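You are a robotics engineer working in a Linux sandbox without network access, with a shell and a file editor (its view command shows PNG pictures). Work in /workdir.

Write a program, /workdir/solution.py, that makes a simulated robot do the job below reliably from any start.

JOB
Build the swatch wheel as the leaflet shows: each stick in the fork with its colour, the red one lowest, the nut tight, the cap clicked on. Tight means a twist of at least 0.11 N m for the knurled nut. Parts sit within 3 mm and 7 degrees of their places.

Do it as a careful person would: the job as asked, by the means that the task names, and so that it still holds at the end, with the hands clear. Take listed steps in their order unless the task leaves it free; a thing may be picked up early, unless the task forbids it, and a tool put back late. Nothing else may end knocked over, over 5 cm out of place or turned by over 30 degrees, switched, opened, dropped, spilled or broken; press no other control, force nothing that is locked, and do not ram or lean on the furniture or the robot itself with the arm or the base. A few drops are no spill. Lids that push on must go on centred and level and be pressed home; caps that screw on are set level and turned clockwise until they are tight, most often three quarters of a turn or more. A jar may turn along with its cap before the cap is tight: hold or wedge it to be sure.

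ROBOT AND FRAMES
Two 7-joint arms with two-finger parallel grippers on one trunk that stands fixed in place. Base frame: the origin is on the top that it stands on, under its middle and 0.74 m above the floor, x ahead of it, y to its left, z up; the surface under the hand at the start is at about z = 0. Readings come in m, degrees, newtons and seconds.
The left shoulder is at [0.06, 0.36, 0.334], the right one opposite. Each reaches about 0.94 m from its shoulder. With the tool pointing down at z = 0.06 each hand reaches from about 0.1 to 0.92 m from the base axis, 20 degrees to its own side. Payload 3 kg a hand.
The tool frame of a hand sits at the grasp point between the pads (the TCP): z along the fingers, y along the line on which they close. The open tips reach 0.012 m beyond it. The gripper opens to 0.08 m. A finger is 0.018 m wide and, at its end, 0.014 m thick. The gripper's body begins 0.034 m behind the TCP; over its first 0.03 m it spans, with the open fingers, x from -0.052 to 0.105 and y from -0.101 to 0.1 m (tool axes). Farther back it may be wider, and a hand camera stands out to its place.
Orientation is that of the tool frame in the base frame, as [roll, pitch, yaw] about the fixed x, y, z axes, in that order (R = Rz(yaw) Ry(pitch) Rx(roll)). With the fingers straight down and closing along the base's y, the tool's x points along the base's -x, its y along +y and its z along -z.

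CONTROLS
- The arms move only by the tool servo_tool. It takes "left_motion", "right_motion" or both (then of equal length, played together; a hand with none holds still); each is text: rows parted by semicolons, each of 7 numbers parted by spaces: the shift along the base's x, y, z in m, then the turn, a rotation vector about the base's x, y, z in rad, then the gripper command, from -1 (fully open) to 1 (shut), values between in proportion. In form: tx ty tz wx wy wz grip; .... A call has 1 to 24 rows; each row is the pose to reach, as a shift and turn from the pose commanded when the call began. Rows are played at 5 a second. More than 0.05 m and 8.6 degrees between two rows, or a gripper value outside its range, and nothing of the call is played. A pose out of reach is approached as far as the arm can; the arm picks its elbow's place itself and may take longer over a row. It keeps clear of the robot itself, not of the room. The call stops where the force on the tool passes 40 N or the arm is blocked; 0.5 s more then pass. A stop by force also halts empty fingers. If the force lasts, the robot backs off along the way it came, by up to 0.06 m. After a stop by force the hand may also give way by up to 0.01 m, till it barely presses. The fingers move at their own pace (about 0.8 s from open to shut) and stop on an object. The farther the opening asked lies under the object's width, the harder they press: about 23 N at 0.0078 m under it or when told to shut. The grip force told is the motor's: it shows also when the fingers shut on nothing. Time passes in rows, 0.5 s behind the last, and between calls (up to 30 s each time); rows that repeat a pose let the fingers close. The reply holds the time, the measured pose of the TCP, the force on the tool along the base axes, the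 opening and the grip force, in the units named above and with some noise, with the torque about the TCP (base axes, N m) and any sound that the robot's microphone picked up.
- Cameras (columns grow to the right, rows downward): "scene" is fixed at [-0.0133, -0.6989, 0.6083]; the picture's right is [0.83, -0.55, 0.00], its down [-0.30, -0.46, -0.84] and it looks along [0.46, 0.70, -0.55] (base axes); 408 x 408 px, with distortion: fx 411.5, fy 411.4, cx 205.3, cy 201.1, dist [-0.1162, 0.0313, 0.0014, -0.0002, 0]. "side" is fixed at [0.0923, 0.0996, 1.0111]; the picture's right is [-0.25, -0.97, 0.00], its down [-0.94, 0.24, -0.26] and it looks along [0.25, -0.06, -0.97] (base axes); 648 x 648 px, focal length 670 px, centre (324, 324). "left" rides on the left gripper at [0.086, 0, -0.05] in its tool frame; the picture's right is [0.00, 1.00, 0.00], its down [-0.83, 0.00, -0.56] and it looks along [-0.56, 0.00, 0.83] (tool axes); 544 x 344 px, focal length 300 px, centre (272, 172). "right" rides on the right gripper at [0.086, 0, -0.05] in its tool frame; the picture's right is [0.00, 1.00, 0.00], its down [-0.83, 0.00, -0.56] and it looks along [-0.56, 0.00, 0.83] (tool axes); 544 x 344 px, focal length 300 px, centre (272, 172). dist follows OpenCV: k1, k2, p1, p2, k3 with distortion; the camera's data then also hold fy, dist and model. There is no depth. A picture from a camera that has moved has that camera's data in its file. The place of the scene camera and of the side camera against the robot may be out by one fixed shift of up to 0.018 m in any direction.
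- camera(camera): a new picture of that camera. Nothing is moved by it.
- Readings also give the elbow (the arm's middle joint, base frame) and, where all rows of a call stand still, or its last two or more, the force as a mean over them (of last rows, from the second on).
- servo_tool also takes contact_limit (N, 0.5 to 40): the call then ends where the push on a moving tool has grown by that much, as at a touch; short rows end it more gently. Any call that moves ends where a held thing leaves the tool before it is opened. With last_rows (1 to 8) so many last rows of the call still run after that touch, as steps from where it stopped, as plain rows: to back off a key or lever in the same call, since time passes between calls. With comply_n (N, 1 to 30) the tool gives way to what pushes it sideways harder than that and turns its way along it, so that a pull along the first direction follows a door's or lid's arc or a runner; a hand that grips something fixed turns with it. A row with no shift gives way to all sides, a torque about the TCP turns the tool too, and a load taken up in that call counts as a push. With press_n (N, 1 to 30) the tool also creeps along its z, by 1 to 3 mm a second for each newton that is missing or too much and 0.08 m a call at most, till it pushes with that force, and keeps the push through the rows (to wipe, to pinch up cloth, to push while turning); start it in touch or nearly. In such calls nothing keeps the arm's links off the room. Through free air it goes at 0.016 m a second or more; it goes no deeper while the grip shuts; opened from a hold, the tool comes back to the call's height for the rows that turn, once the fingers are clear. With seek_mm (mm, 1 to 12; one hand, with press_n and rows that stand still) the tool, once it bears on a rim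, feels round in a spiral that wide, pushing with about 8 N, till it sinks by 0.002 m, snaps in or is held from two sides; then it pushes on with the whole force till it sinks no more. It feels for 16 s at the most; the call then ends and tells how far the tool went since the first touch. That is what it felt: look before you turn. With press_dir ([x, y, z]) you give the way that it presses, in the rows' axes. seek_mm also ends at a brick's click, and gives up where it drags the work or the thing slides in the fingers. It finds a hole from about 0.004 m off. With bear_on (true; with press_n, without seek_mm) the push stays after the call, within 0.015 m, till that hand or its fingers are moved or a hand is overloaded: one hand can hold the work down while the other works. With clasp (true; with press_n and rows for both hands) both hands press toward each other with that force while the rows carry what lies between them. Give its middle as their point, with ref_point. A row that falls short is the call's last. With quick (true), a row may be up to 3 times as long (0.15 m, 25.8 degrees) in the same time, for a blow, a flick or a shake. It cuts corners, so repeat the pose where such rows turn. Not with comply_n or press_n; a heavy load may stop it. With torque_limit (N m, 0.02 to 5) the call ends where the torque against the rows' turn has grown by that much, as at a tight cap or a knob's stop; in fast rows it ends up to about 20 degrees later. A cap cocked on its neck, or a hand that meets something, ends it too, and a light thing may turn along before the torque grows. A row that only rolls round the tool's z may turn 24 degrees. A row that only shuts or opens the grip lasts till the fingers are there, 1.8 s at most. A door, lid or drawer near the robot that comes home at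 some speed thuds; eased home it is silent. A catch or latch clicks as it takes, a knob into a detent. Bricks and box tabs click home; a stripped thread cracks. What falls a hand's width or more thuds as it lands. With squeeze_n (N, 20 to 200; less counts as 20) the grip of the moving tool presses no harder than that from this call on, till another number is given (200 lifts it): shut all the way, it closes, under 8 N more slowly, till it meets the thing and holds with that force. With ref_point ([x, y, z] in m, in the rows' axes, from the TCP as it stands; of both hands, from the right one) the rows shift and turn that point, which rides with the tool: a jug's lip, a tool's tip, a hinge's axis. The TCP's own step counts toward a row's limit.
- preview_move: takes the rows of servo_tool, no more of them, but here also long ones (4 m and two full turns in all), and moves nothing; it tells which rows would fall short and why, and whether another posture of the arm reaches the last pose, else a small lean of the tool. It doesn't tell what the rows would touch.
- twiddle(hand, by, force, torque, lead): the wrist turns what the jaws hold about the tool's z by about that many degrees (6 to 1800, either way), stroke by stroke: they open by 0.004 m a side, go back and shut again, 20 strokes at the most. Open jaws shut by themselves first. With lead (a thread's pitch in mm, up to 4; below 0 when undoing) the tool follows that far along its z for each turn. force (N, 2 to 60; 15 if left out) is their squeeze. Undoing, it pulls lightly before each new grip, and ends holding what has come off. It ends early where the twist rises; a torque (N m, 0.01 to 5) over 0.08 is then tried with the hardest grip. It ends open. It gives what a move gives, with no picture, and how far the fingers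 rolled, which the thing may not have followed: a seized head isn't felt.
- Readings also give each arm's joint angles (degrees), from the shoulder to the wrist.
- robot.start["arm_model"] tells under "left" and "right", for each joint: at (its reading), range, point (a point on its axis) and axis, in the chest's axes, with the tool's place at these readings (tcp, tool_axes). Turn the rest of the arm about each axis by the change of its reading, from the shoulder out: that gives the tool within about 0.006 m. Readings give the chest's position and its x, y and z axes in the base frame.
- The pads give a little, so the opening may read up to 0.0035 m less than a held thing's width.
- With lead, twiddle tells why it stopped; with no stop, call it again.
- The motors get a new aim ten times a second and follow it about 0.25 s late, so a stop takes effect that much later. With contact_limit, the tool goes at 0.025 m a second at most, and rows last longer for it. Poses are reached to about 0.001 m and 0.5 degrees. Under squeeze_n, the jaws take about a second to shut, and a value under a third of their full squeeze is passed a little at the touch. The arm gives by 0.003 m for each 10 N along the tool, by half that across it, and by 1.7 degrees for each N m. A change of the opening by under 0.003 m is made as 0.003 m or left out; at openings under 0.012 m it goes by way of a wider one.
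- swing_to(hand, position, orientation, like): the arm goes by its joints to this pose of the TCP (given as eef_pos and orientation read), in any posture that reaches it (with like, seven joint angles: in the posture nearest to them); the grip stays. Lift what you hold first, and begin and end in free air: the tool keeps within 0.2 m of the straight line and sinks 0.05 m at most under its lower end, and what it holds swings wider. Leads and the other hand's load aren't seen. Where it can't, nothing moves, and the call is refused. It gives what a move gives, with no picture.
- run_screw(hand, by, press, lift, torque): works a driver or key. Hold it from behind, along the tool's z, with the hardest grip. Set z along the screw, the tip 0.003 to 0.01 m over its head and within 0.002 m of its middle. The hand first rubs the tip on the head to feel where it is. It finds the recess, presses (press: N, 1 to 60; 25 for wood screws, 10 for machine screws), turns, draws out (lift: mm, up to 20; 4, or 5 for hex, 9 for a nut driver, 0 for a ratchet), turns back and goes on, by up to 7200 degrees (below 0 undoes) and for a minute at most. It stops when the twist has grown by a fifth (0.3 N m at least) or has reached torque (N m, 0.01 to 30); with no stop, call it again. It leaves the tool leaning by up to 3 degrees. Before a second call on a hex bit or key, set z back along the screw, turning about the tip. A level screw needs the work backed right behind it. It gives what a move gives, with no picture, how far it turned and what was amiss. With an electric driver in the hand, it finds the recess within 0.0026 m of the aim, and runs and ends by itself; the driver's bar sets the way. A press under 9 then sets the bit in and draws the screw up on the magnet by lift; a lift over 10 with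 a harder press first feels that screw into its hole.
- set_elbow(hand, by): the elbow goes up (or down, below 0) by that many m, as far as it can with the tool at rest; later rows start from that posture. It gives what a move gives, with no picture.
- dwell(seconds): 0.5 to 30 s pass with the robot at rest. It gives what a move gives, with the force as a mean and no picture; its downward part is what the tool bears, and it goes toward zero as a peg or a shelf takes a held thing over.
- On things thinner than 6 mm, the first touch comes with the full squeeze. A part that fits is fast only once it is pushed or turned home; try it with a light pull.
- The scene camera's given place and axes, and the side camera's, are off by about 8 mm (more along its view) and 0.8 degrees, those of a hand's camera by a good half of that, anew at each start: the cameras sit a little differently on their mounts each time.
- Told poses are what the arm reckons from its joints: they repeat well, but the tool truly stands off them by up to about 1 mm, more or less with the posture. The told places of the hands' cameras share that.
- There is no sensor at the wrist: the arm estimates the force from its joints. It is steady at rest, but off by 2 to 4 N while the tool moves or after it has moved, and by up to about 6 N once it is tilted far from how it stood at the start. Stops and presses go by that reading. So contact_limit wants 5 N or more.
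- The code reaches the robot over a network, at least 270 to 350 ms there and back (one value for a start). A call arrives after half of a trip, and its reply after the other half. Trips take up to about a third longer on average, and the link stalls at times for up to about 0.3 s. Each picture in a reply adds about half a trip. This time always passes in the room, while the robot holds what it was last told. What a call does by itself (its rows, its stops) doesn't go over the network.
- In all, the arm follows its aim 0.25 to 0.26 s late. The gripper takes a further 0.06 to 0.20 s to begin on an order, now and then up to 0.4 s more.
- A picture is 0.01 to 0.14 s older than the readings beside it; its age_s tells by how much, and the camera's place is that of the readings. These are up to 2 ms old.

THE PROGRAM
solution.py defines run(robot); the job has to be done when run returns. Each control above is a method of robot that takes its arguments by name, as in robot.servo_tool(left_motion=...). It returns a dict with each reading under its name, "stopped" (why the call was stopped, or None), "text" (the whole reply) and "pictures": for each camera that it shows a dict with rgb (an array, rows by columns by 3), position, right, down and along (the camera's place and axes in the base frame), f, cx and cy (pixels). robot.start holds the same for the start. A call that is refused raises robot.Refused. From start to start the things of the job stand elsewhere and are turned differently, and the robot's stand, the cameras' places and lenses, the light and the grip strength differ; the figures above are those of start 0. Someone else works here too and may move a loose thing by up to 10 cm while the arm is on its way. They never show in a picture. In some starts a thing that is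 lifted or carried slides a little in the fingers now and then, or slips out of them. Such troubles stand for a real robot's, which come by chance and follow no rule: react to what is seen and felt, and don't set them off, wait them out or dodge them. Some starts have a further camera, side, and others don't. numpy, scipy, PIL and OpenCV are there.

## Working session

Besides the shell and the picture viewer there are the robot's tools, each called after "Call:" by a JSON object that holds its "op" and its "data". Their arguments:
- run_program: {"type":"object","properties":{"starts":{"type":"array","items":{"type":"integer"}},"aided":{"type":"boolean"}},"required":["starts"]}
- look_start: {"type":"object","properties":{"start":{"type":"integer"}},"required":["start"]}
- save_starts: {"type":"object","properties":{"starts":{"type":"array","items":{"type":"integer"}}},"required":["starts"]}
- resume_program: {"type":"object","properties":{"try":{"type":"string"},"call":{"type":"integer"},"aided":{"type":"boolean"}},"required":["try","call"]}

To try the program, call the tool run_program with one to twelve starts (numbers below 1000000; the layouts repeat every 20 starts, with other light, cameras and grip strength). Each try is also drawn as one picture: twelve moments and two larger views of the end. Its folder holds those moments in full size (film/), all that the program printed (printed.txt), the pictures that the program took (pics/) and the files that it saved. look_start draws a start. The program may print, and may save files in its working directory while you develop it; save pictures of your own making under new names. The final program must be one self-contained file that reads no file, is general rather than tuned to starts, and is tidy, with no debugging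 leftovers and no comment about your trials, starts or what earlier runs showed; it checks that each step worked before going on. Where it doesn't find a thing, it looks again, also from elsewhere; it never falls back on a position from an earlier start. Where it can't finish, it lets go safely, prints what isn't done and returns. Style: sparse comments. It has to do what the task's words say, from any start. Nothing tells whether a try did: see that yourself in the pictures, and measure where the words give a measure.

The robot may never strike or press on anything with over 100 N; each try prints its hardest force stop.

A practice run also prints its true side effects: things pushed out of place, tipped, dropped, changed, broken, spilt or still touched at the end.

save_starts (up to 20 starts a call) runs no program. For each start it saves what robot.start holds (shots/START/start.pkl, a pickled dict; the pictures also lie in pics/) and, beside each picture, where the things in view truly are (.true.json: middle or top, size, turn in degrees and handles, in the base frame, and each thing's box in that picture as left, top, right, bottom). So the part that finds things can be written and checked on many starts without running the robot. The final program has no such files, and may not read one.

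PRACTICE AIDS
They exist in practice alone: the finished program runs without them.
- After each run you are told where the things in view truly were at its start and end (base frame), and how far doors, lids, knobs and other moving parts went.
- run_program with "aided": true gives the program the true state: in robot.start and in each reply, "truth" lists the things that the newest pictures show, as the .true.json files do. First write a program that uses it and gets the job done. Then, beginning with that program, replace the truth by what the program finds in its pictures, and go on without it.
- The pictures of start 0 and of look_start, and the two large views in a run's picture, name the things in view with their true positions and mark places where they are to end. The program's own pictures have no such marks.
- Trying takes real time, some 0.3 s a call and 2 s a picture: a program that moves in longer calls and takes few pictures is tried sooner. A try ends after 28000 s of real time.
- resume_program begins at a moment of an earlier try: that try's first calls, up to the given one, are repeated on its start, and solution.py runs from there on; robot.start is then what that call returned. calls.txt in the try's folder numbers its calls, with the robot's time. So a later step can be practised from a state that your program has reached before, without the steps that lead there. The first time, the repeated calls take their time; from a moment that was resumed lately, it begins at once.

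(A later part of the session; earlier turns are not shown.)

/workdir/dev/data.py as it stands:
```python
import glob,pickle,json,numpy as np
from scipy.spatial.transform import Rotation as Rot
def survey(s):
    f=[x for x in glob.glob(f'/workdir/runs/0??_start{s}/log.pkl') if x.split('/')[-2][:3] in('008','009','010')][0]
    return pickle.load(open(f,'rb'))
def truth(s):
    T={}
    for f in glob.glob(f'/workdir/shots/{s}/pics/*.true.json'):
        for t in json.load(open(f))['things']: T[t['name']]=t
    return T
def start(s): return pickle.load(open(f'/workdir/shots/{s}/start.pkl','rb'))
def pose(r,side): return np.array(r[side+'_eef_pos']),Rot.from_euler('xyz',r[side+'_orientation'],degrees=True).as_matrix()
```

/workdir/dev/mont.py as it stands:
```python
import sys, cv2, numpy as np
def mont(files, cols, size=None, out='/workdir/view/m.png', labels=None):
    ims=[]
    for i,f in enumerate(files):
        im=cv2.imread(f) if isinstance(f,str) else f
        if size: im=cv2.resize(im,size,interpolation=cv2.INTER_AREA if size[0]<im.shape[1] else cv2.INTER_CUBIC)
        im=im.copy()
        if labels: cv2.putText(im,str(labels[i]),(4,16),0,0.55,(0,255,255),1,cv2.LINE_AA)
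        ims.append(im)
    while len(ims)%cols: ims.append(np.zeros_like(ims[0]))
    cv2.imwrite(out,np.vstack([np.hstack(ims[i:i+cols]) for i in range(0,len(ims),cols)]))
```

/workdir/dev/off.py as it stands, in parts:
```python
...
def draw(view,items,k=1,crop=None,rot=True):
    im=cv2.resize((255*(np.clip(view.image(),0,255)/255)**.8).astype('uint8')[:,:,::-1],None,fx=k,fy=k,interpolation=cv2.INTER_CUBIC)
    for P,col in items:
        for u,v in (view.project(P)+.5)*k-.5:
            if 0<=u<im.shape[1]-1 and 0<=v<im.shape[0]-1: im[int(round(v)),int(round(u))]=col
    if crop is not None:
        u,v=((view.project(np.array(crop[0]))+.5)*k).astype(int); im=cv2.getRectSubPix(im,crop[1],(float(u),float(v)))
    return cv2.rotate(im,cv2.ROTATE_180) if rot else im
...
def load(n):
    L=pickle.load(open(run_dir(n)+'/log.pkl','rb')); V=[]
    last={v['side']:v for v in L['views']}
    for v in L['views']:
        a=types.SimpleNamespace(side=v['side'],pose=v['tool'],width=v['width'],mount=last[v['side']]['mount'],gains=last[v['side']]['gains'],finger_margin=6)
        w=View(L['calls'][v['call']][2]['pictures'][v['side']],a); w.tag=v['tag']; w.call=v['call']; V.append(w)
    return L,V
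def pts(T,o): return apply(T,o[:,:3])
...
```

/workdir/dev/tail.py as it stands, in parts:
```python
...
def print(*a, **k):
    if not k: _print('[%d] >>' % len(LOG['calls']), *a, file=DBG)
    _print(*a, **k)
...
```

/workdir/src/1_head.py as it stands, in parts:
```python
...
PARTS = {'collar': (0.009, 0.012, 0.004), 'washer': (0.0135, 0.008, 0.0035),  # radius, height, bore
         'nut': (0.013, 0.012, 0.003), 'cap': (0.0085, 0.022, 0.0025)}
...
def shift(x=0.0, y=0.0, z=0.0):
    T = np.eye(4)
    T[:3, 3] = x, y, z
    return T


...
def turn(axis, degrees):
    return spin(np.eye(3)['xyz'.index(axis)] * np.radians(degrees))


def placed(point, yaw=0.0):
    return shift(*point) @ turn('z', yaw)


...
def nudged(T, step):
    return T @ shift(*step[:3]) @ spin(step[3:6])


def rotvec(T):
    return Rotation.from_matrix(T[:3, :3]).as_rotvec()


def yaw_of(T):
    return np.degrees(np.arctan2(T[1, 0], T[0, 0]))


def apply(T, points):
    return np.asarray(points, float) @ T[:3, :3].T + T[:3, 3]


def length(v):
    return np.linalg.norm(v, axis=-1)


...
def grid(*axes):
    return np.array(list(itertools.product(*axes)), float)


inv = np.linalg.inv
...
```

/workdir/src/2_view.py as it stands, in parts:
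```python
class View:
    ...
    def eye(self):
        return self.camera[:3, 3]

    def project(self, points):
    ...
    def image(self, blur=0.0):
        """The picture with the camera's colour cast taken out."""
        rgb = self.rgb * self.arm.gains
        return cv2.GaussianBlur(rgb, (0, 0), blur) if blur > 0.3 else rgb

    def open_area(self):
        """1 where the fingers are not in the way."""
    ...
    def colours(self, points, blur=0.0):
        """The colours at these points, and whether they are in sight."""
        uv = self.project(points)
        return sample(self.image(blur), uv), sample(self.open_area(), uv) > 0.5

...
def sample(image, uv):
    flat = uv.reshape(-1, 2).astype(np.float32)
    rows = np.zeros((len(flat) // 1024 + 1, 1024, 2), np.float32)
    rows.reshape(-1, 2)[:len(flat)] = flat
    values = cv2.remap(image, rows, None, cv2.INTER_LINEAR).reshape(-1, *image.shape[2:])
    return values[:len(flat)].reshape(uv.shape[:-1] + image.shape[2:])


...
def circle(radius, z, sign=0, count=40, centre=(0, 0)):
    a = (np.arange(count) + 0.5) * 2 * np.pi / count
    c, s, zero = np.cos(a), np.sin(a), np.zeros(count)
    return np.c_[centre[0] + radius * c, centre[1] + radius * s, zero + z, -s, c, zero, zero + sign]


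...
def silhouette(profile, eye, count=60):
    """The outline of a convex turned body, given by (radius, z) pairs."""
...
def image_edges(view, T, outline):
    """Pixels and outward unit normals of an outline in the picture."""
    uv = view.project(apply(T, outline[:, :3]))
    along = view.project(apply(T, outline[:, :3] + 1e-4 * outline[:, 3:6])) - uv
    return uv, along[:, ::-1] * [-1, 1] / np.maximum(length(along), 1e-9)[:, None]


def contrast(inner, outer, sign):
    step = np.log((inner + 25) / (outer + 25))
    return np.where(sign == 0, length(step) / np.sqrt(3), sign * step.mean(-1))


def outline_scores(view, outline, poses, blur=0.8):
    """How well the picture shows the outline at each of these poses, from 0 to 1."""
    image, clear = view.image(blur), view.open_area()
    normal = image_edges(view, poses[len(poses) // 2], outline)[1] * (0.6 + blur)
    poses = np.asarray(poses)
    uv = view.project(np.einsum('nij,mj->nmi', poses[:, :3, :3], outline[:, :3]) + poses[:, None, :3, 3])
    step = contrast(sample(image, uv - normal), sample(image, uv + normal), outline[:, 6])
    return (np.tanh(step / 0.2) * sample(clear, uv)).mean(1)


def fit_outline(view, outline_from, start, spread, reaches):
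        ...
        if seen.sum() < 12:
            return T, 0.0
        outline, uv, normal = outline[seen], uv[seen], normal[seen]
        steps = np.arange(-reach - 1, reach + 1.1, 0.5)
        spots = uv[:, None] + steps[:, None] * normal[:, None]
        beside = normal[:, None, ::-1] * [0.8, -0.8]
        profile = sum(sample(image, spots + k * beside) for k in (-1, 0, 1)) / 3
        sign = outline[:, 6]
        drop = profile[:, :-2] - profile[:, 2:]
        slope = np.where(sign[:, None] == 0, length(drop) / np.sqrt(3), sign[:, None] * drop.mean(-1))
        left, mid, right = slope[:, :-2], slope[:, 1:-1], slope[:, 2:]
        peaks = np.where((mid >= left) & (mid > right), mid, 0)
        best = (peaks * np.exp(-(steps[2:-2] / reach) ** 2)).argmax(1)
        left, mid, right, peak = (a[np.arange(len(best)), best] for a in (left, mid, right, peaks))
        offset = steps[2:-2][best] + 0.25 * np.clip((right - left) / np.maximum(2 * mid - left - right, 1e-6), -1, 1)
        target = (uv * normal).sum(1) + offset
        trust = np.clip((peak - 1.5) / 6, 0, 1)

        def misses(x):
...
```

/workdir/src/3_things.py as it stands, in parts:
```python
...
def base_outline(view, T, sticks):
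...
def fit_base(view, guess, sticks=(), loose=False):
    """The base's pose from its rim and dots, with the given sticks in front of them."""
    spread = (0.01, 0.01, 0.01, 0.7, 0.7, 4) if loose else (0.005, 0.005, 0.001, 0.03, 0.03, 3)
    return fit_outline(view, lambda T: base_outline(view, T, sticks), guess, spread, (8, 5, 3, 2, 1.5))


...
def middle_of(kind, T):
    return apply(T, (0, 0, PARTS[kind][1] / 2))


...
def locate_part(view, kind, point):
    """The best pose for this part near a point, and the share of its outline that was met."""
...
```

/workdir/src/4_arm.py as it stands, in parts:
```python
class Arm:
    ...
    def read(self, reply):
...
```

View /workdir/view/nut.png

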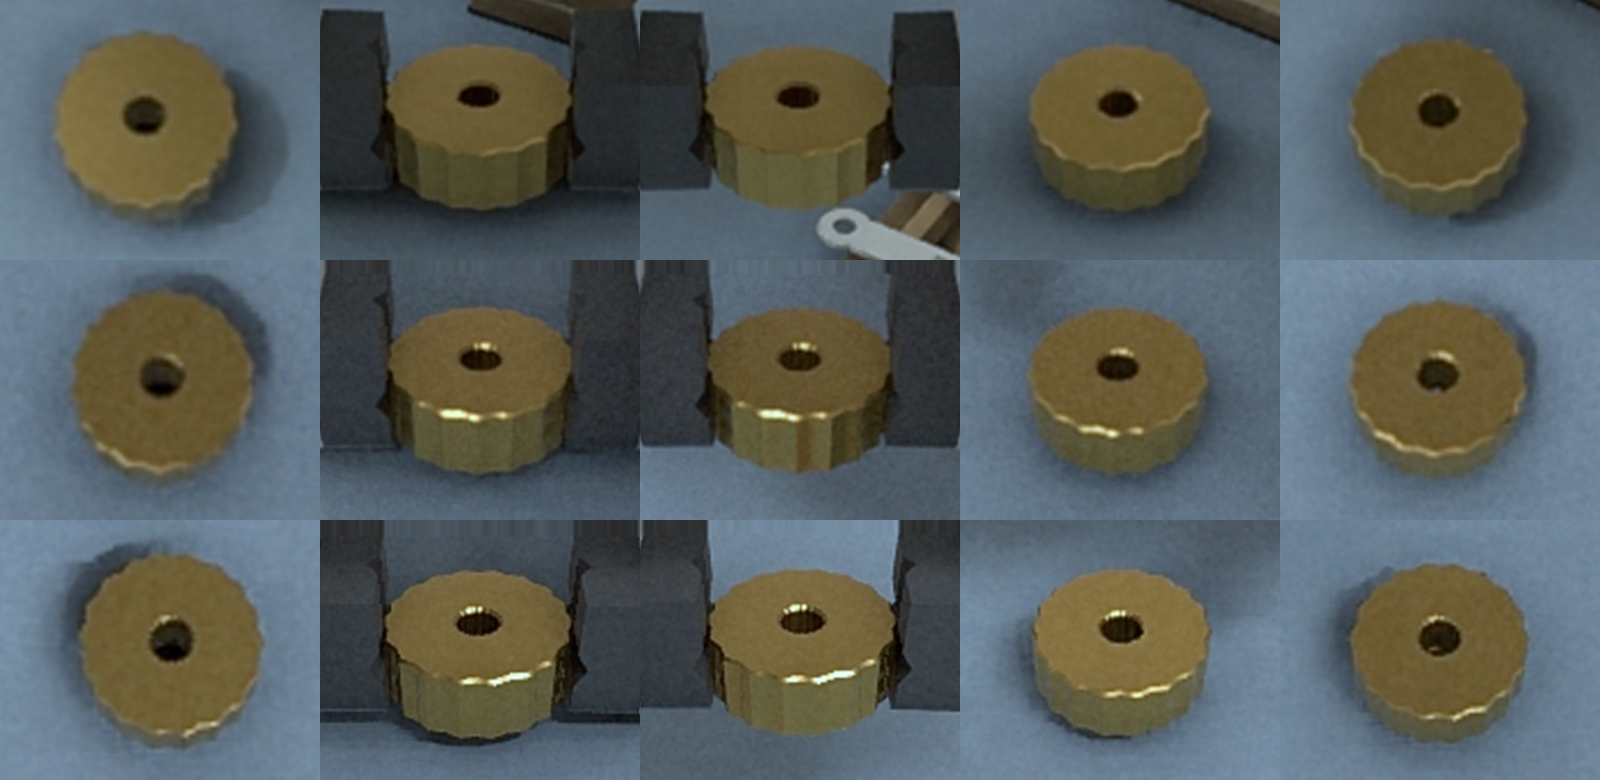

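View /workdir/view/cap.png

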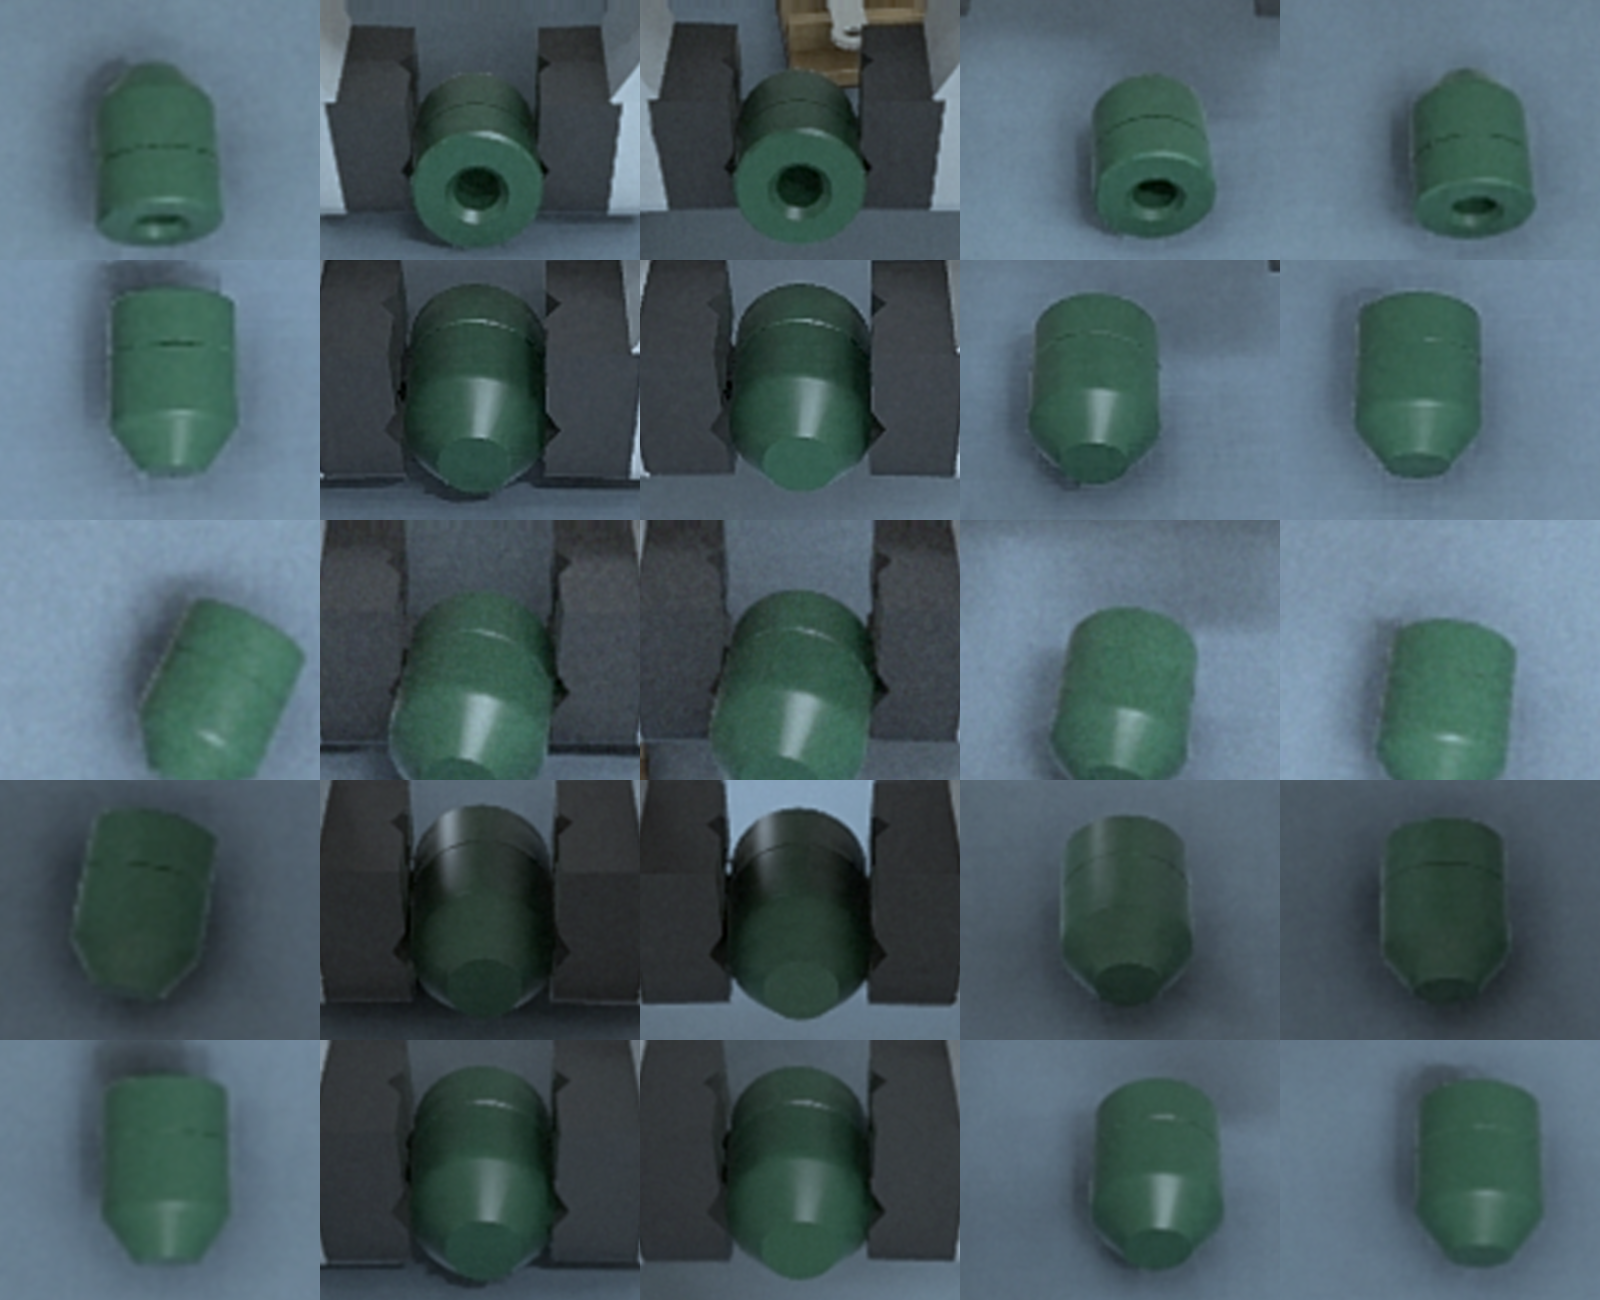

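View /workdir/view/washer.png

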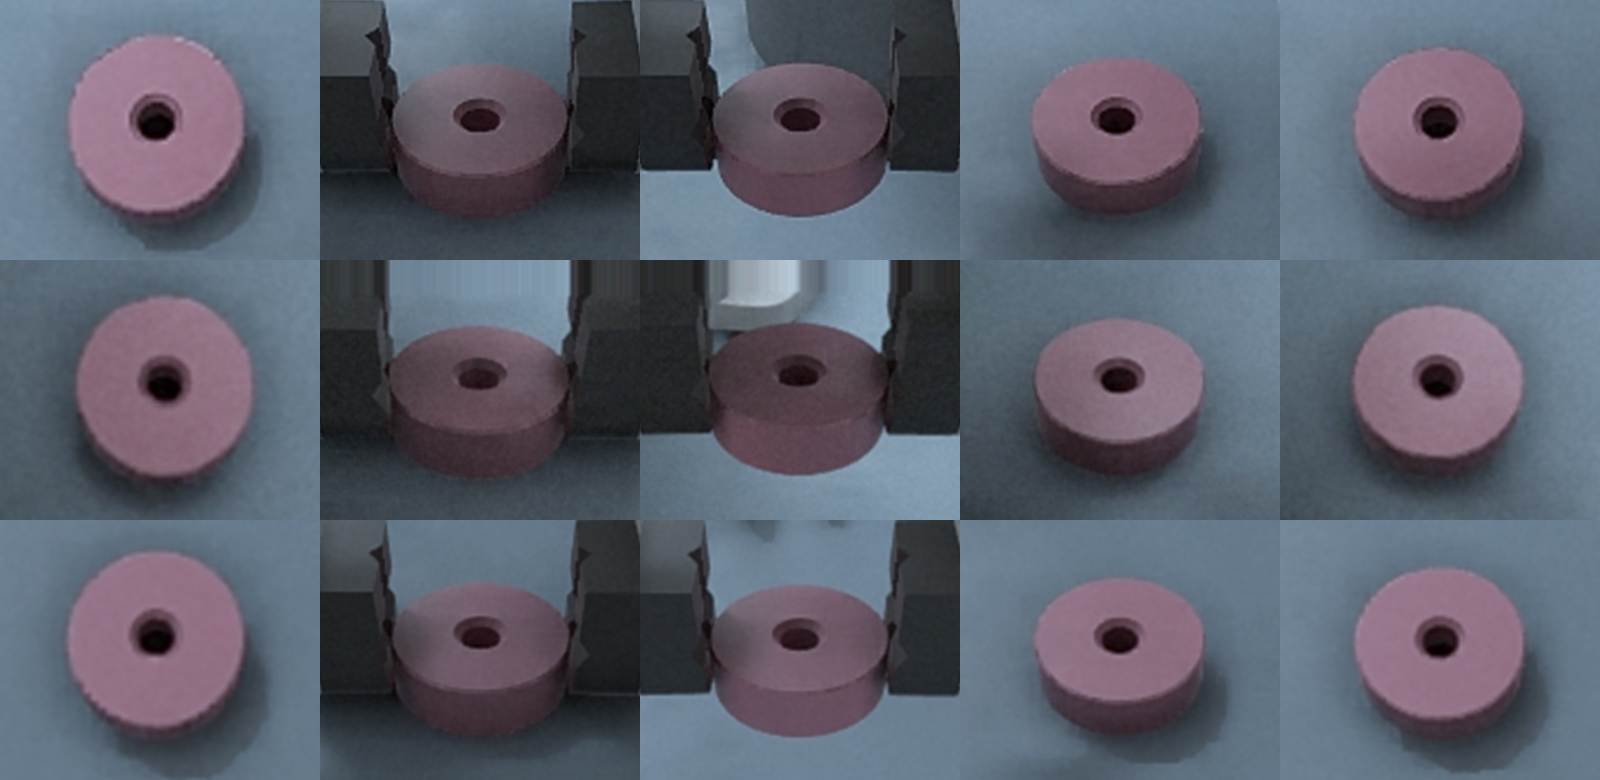

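View /workdir/view/collar.png

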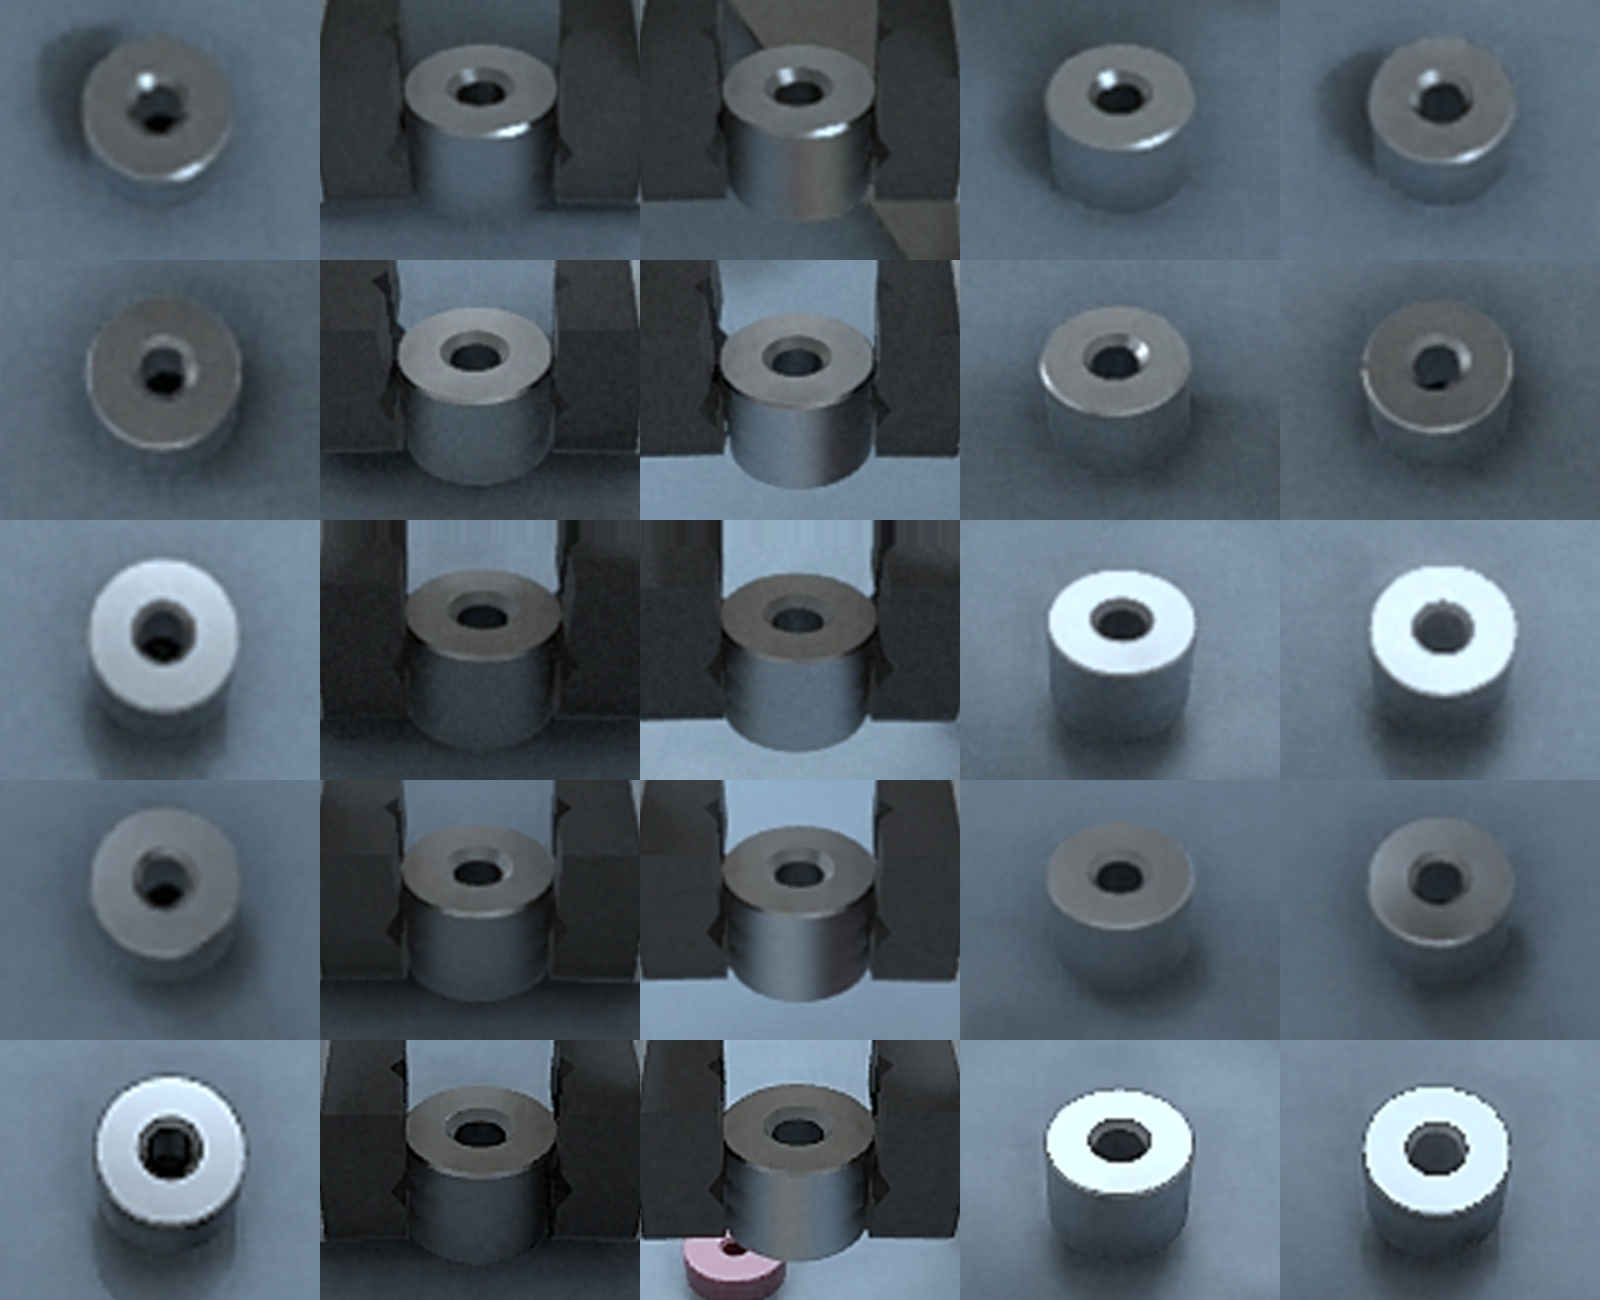

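```bash
cd /workdir; python3 - <<'E'
p='src/2_view.py'; s=open(p).read()
s=s.replace('''def contrast(inner, outer, sign):
    step = np.log((inner + 25) / (outer + 25))
    return np.where(sign == 0, length(step) / np.sqrt(3), sign * step.mean(-1))
''','''def contrast(step, sign):
    """A step of colour as one number. Without a sign, hue counts for more than shade."""
    light = step.mean(-1)
    return np.where(sign == 0, np.hypot(0.6 * light, 1.4 * length(step - light[..., None])), sign * light)
''')
s=s.replace("""    step = contrast(sample(image, uv - normal), sample(image, uv + normal), outline[:, 6])
    return (np.tanh(step / 0.2) * sample(clear, uv)).mean(1)""","""    step = np.log((sample(image, uv - normal) + 25) / (sample(image, uv + normal) + 25))
    return (np.tanh(contrast(step, outline[:, 6]) / 0.2) * sample(clear, uv)).mean(1)""")
s=s.replace("""        drop = profile[:, :-2] - profile[:, 2:]
        slope = np.where(sign[:, None] == 0, length(drop) / np.sqrt(3), sign[:, None] * drop.mean(-1))
""","""        slope = contrast(profile[:, :-2] - profile[:, 2:], sign[:, None])
""")
open(p,'w').write(s)
E
cd dev; cat > t8.py <<'E'
from off import *
from scipy.optimize import minimize
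RUNS=('017_start0','017_start21','017_start42','017_start63','017_start87')
D={r:load(r) for r in RUNS}
def raw(view,o,T,cache={}):
    if id(view) not in cache: cache[id(view)]=np.log(view.image(.5)+25),view.open_area()
    im,cl=cache[id(view)]; uv,n=image_edges(view,T,o)
    st=sample(im,uv-.7*n)-sample(im,uv+.7*n)
    return (np.tanh(contrast(st,o[:,6])/.4)*sample(cl,uv)).mean()
def outl(kind,p,eye):
    if kind=='cap':
        R,H,B,r,c=p[:5]
        return silhouette([(R-c,0),(R,c),(R,B),(r,H)],eye)
    R,H,c,rb,ri,d=p
    top=circle(R-c,H,count=48); facing=((eye-top[:,:3])[:,:2]*top[:,:2]).sum(1)>0.002*R
    return np.vstack([silhouette([(R-c,0),(R,c),(R,H-c),(R-c,H)],eye),top[facing],circle(rb,H,0,24),circle(ri,H-d,-1,24)])
for kind,p0 in (('collar',(9,12,.3,4.1,3.1,1)),('washer',(13.5,8,.3,4.1,3.1,1)),('nut',(12.7,12,.3,3.1,2.6,.5)),('cap',(8.4,22,15.5,3.7,.4))):
    inst=[]
    for r in RUNS:
        L,V=D[r]; vs=[V[i] for kd,tag,i,G in L['marks'] if kd==kind and tag in('near2','mid2','far2')]
        if not vs: continue
        G=[G for kd,tag,i,G in L['marks'] if kd==kind][0]
        if kind=='cap': T,_=locate_part(vs[1],'cap',G[:3,3]*[1,1,.6])
        else: T,_=locate_part(vs[0],kind,G[:3,3]*[1,1,.4])
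        inst.append([vs,T])
    p=np.array(p0)*1e-3
    def sc(vs,T,p): return sum(raw(v,outl(kind,p,apply(inv(T),v.eye)),T) for v in vs)
    def mv(T,x): return shift(x[0]*1e-3,x[1]*1e-3)@T@(turn('x',x[2]*3) if kind=='cap' else np.eye(4))
    for it in range(3):
        for I in inst:
            r=minimize(lambda x:-sc(I[0],mv(I[1],x),p),np.zeros(3),method='Nelder-Mead',options=dict(initial_simplex=np.r_[np.zeros((1,3)),np.eye(3)*.5],xatol=.03,fatol=1e-3)); I[1]=mv(I[1],r.x)
        for j in range(len(p)):
            c=[p+np.eye(len(p))[j]*d*1e-3 for d in np.arange(-.8,.81,.1)]; c=[q for q in c if q.min()>0]
            s=[sum(sc(vs,T,q) for vs,T in inst) for q in c]; p=c[int(np.argmax(s))]
        print(kind,p*1e3,'%.3f'%(max(s)/len(inst)/3))
E
python3 t8.py
```

```text
collar [ 8.9 11.7  0.2  3.4  2.9  1. ] 0.422
collar [ 8.9 11.6  0.2  3.5  2.9  1. ] 0.431
collar [ 8.9 11.5  0.2  3.5  2.9  1. ] 0.435
washer [13.   7.4  0.2  3.3  2.7  1. ] 0.487
washer [13.   7.2  0.1  2.6  2.7  0.9] 0.518
washer [13.   6.9  0.1  2.7  2.7  0.6] 0.527
nut [12.2 12.   0.2  2.8  2.7  0.5] 0.586
nut [12.1 11.8  0.2  2.7  2.7  0.4] 0.596
nut [12.1 11.6  0.2  2.7  2.7  0.3] 0.603
cap [ 8.3 21.2 15.6  3.1  0.3] 0.207
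cap [ 8.3 20.4 15.6  3.   0.2] 0.211
cap [ 8.2 20.1 15.4  2.8  0.1] 0.214
```

```bash
cd /workdir/dev; python3 - <<'E'
s=open('t8.py').read()
s=s.replace("for j in range(len(p)):","for j in [j for j in range(len(p)) if j!=1 or kind=='cap']:")
s=s.replace("for kind,p0 in","ims=[]\nfor kind,p0 in")
s+='''    for vs,T in inst[:3]:
        for v in vs[:2]:
            k=0.24/max(PARTS[kind][0],.011)*length(v.eye-T[:3,3])*1.35
            im=draw(v,[],k,(middle_of(kind,T),(270,270)),rot=False)
            uv=(v.project(pts(T,outl(kind,p,apply(inv(T),v.eye))))-v.project(middle_of(kind,T)))*k+134.5
            for u in uv: cv2.circle(im,tuple(int(round(a)) for a in u),1,(0,0,255),-1)
            ims.append(cv2.rotate(im,cv2.ROTATE_180))
mont(ims,6,None,'/workdir/view/a.png')
'''
open('t8.py','w').write(s)
E
python3 t8.py
```

```text
collar [ 8.9 12.   0.2  3.5  2.9  1.3] 0.419
collar [ 8.9 12.   0.2  3.5  2.9  1.3] 0.420
collar [ 8.9 12.   0.2  3.5  2.9  1.3] 0.421
washer [13.   8.   0.1  3.3  2.7  1.6] 0.472
washer [12.9  8.   0.1  2.8  2.7  1.6] 0.490
washer [12.9  8.   0.1  2.7  2.7  1.4] 0.495
nut [12.2 12.   0.2  2.8  2.7  0.5] 0.586
nut [12.1 12.   0.1  2.8  2.7  0.6] 0.591
nut [12.1 12.   0.1  2.8  2.7  0.6] 0.591
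cap [ 8.3 21.2 15.6  3.1  0.3] 0.207
cap [ 8.3 20.4 15.6  3.   0.2] 0.211
cap [ 8.2 20.1 15.4  2.8  0.1] 0.214
```

View /workdir/view/a.png

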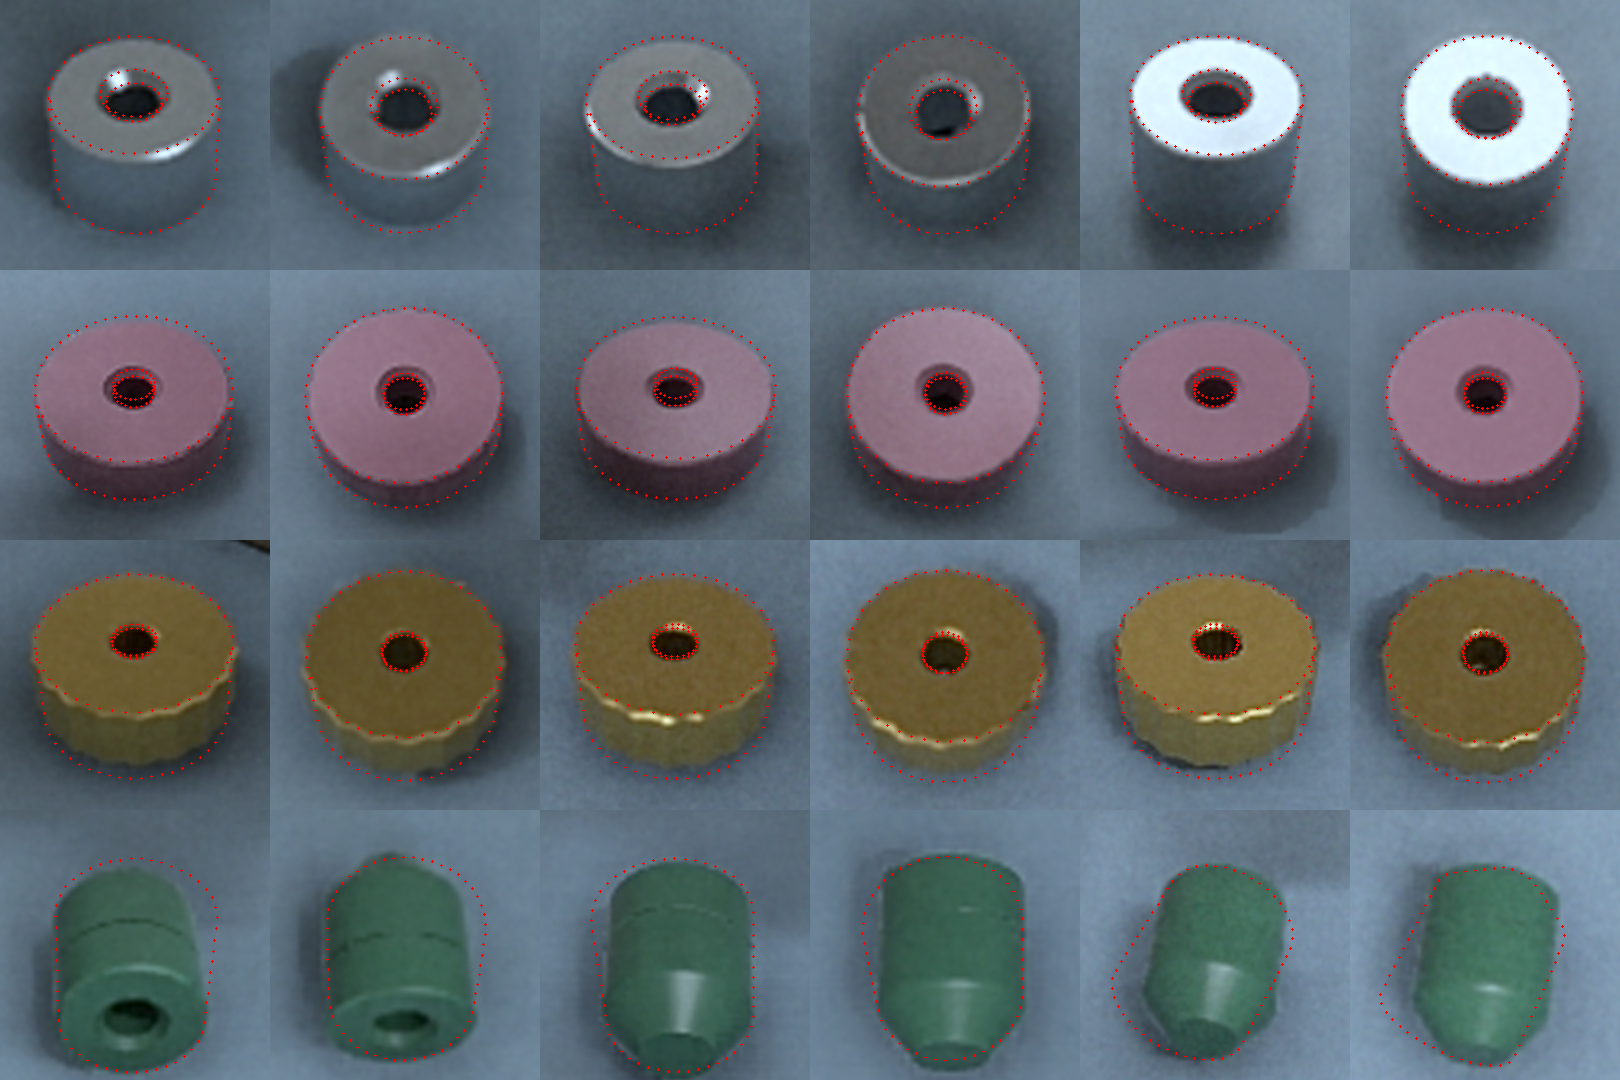

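```bash
cd /workdir/dev; python3 - <<'E'
s=open('t8.py').read()
s=s.replace("(('collar',(9,12,.3,4.1,3.1,1)),('washer',(13.5,8,.3,4.1,3.1,1)),('nut',(12.7,12,.3,3.1,2.6,.5)),('cap',(8.4,22,15.5,3.7,.4)))","(('collar',(9,12,.3,3.9,2.9,1)),('washer',(13,7,.3,3.9,2.9,1)),('nut',(12.4,11,.3,3.0,2.6,.4)),('cap',(7.5,22,16,3.5,.3)))")
s=s.replace("for j in [j for j in range(len(p)) if j!=1 or kind=='cap']:","for j in [0,2] if kind!='cap' else range(5):")
s=s.replace("    p=np.array(p0)*1e-3\n","""    p=np.array(p0)*1e-3
    if kind=='cap':
        for I in inst:
            best=(0,)
            for dx,dy,a in grid(np.arange(-2,2.1,.5),np.arange(-2,2.1,.5),range(-12,13,3)):
                m=middle_of('cap',I[1]); T=shift(m[0]+dx*1e-3,m[1]+dy*1e-3,p[0])@turn('z',np.degrees(np.arctan2(I[1][1,2],I[1][0,2]))+a)@turn('y',90)@shift(z=-.011)
                v=I[0][1]; s_=raw(v,outl(kind,p,apply(inv(T),v.eye)),T)
                if s_>best[0]: best=s_,T
            I[1]=best[1]
""")
s=s.replace("    for vs,T in inst[:3]:","""    if kind!='cap':
      for H in p[1]+np.arange(-1,1.1,.5)*1e-3:
        q=p.copy(); q[1]=H
        print('  H',H,sum(-minimize(lambda x:-sc(I[0],mv(I[1],x),q),np.zeros(3),method='Nelder-Mead',options=dict(initial_simplex=np.r_[np.zeros((1,3)),np.eye(3)*.5],xatol=.03,fatol=1e-3)).fun for I in inst)/len(inst)/3)
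    for vs,T in inst[:3]:""")
open('t8.py','w').write(s)
E
python3 t8.py
```

```text
collar [ 8.9 12.   0.2  3.9  2.9  1. ] 0.404
collar [ 8.9 12.   0.2  3.9  2.9  1. ] 0.405
collar [ 8.9 12.   0.2  3.9  2.9  1. ] 0.405
  H 0.011 0.437779939640329
  H 0.0115 0.4285922152245863
  H 0.012 0.4047229621909663
  H 0.0125 0.3705349652861287
  H 0.013000000000000001 0.33873266861342294
washer [13.1  7.   0.2  3.9  2.9  1. ] 0.485
washer [13.1  7.   0.2  3.9  2.9  1. ] 0.486
washer [13.1  7.   0.2  3.9  2.9  1. ] 0.486
  H 0.006 0.48642006562420775
  H 0.006500000000000001 0.49137402555501275
  H 0.007 0.48592275122475076
  H 0.0075 0.4680177867551984
  H 0.008 0.4399390063472963
nut [12.3 11.   0.3  3.   2.6  0.4] 0.601
nut [12.3 11.   0.3  3.   2.6  0.4] 0.602
nut [12.3 11.   0.3  3.   2.6  0.4] 0.602
  H 0.009999999999999998 0.5919130156419993
  H 0.010499999999999999 0.6028431298124309
  H 0.011 0.6018224305718604
  H 0.0115 0.5910912992050811
  H 0.012 0.5720617077387546
cap [ 7.5 21.2 15.9  2.7  1.1] 0.190
cap [ 7.6 20.8 15.9  3.1  1.3] 0.246
cap [ 7.6 20.8 15.9  3.1  1.3] 0.247
```

View /workdir/view/a.png

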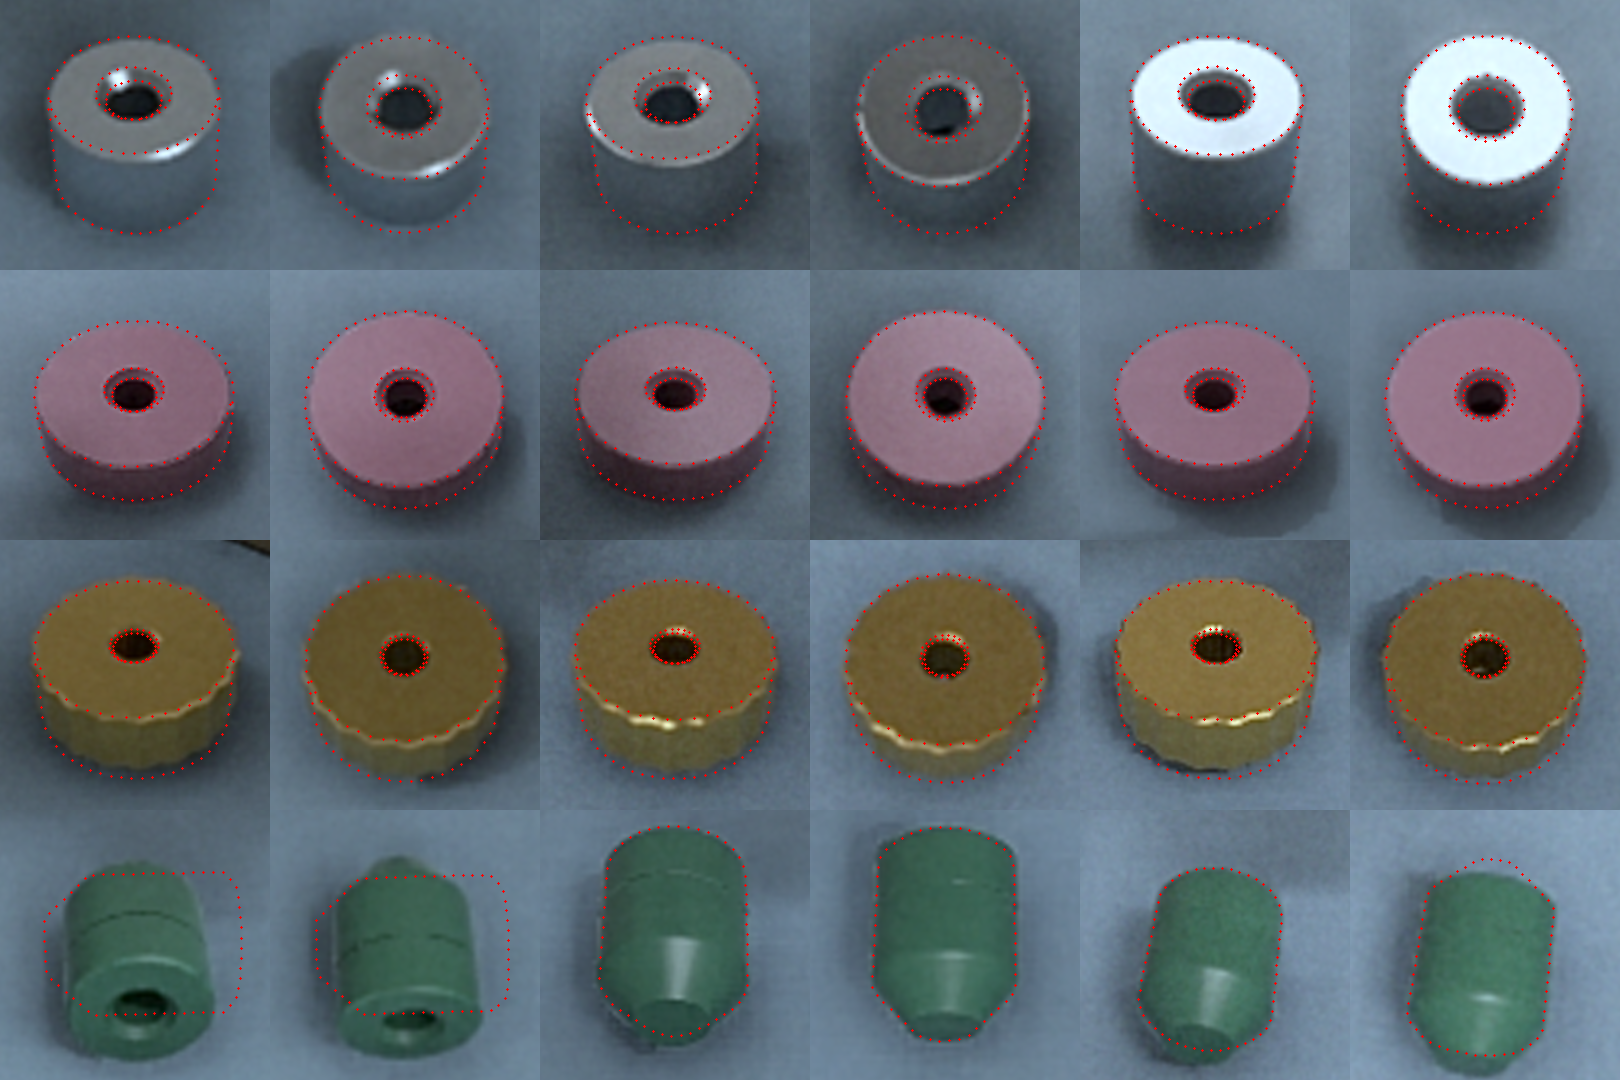

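```bash
cd /workdir/dev; cat > t9.py <<'E'
from off import *
RUNS=('017_start0','017_start21','017_start42','017_start63','017_start87')
for r in RUNS:
    L,V=load(r); B=L['base']
    for side in ('left','right'):
        seen=[]
        for v in V:
            if v.arm.side!=side: continue
            b,sh=fit_base(v,B,loose=True)
            n=len(base_outline(v,b,()))
            if sh>.75 and v.colours(pts(b,base_outline(v,b,())))[1].mean()>.55: seen.append((v.tool,inv(v.camera)@b))
        told=[v for v in V if v.arm.side==side][0].arm.mount
        out=[]
        for mode in (0,1,2):
            def misses(x):
                rows=[x[:3]/.01,x[3:6]/.015,x[8:9]/.0002,x[10:]/.05]
                for tool,base in seen:
                    base=base.copy(); base[:3,3]*=1+x[10]*np.array([[0,0,0],[1,1,1],[0,0,1]][mode])
                    e=inv(placed(x[6:9],x[9]))@tool@nudged(told,x)@base; far=length(base[:3,3])**2
                    rows+=[e[:3,3]/(.0003+far*np.array([.003,.003,.008])),rotvec(e)/(.015,.015,.003)]
                return np.concatenate(rows)
            f=least_squares(misses,np.r_[np.zeros(6),B[:3,3],yaw_of(B),0],loss='soft_l1',x_scale=[.001]*9+[.1,.001])
            out.append('%5.2f%% c%.1f dz%.1f'%(f.x[10]*100,f.cost,f.x[2]*1e3))
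        print(r,side,len(seen),out, V[0].focal if side=='left' else '')
E
python3 t9.py
```

```text
017_start0 left 11 ['-0.00% c19.8 dz0.2', ' 1.45% c4.2 dz-3.0', ' 1.82% c14.0 dz-3.8'] [300. 300.]
017_start0 right 9 ['-0.00% c11.2 dz0.1', ' 1.49% c3.3 dz-3.1', ' 1.76% c6.6 dz-3.7'] 
017_start21 left 9 ['-0.00% c10.4 dz-0.0', ' 1.31% c3.1 dz-2.7', ' 1.74% c6.3 dz-3.7'] [300. 300.]
017_start21 right 9 [' 0.00% c12.4 dz-0.0', ' 1.50% c5.0 dz-3.2', ' 1.81% c7.5 dz-3.9'] 
017_start42 left 8 [' 0.00% c8.7 dz0.0', ' 1.45% c3.5 dz-3.0', ' 1.85% c5.0 dz-3.9'] [300. 300.]
017_start42 right 8 ['-0.00% c11.7 dz-0.0', ' 1.66% c3.1 dz-3.6', ' 1.74% c6.8 dz-3.7'] 
017_start63 left 9 ['-0.00% c10.4 dz-0.0', ' 1.38% c3.0 dz-2.9', ' 1.86% c5.4 dz-4.0'] [300. 300.]
017_start63 right 9 [' 0.00% c11.1 dz-0.0', ' 1.52% c3.2 dz-3.2', ' 1.80% c6.0 dz-3.8'] 
017_start87 left 8 ['-0.00% c8.0 dz-0.0', ' 1.45% c2.4 dz-3.0', ' 1.74% c4.5 dz-3.7'] [300. 300.]
017_start87 right 8 ['-0.00% c11.7 dz0.0', ' 1.68% c3.0 dz-3.6', ' 1.75% c6.7 dz-3.7'] 
```

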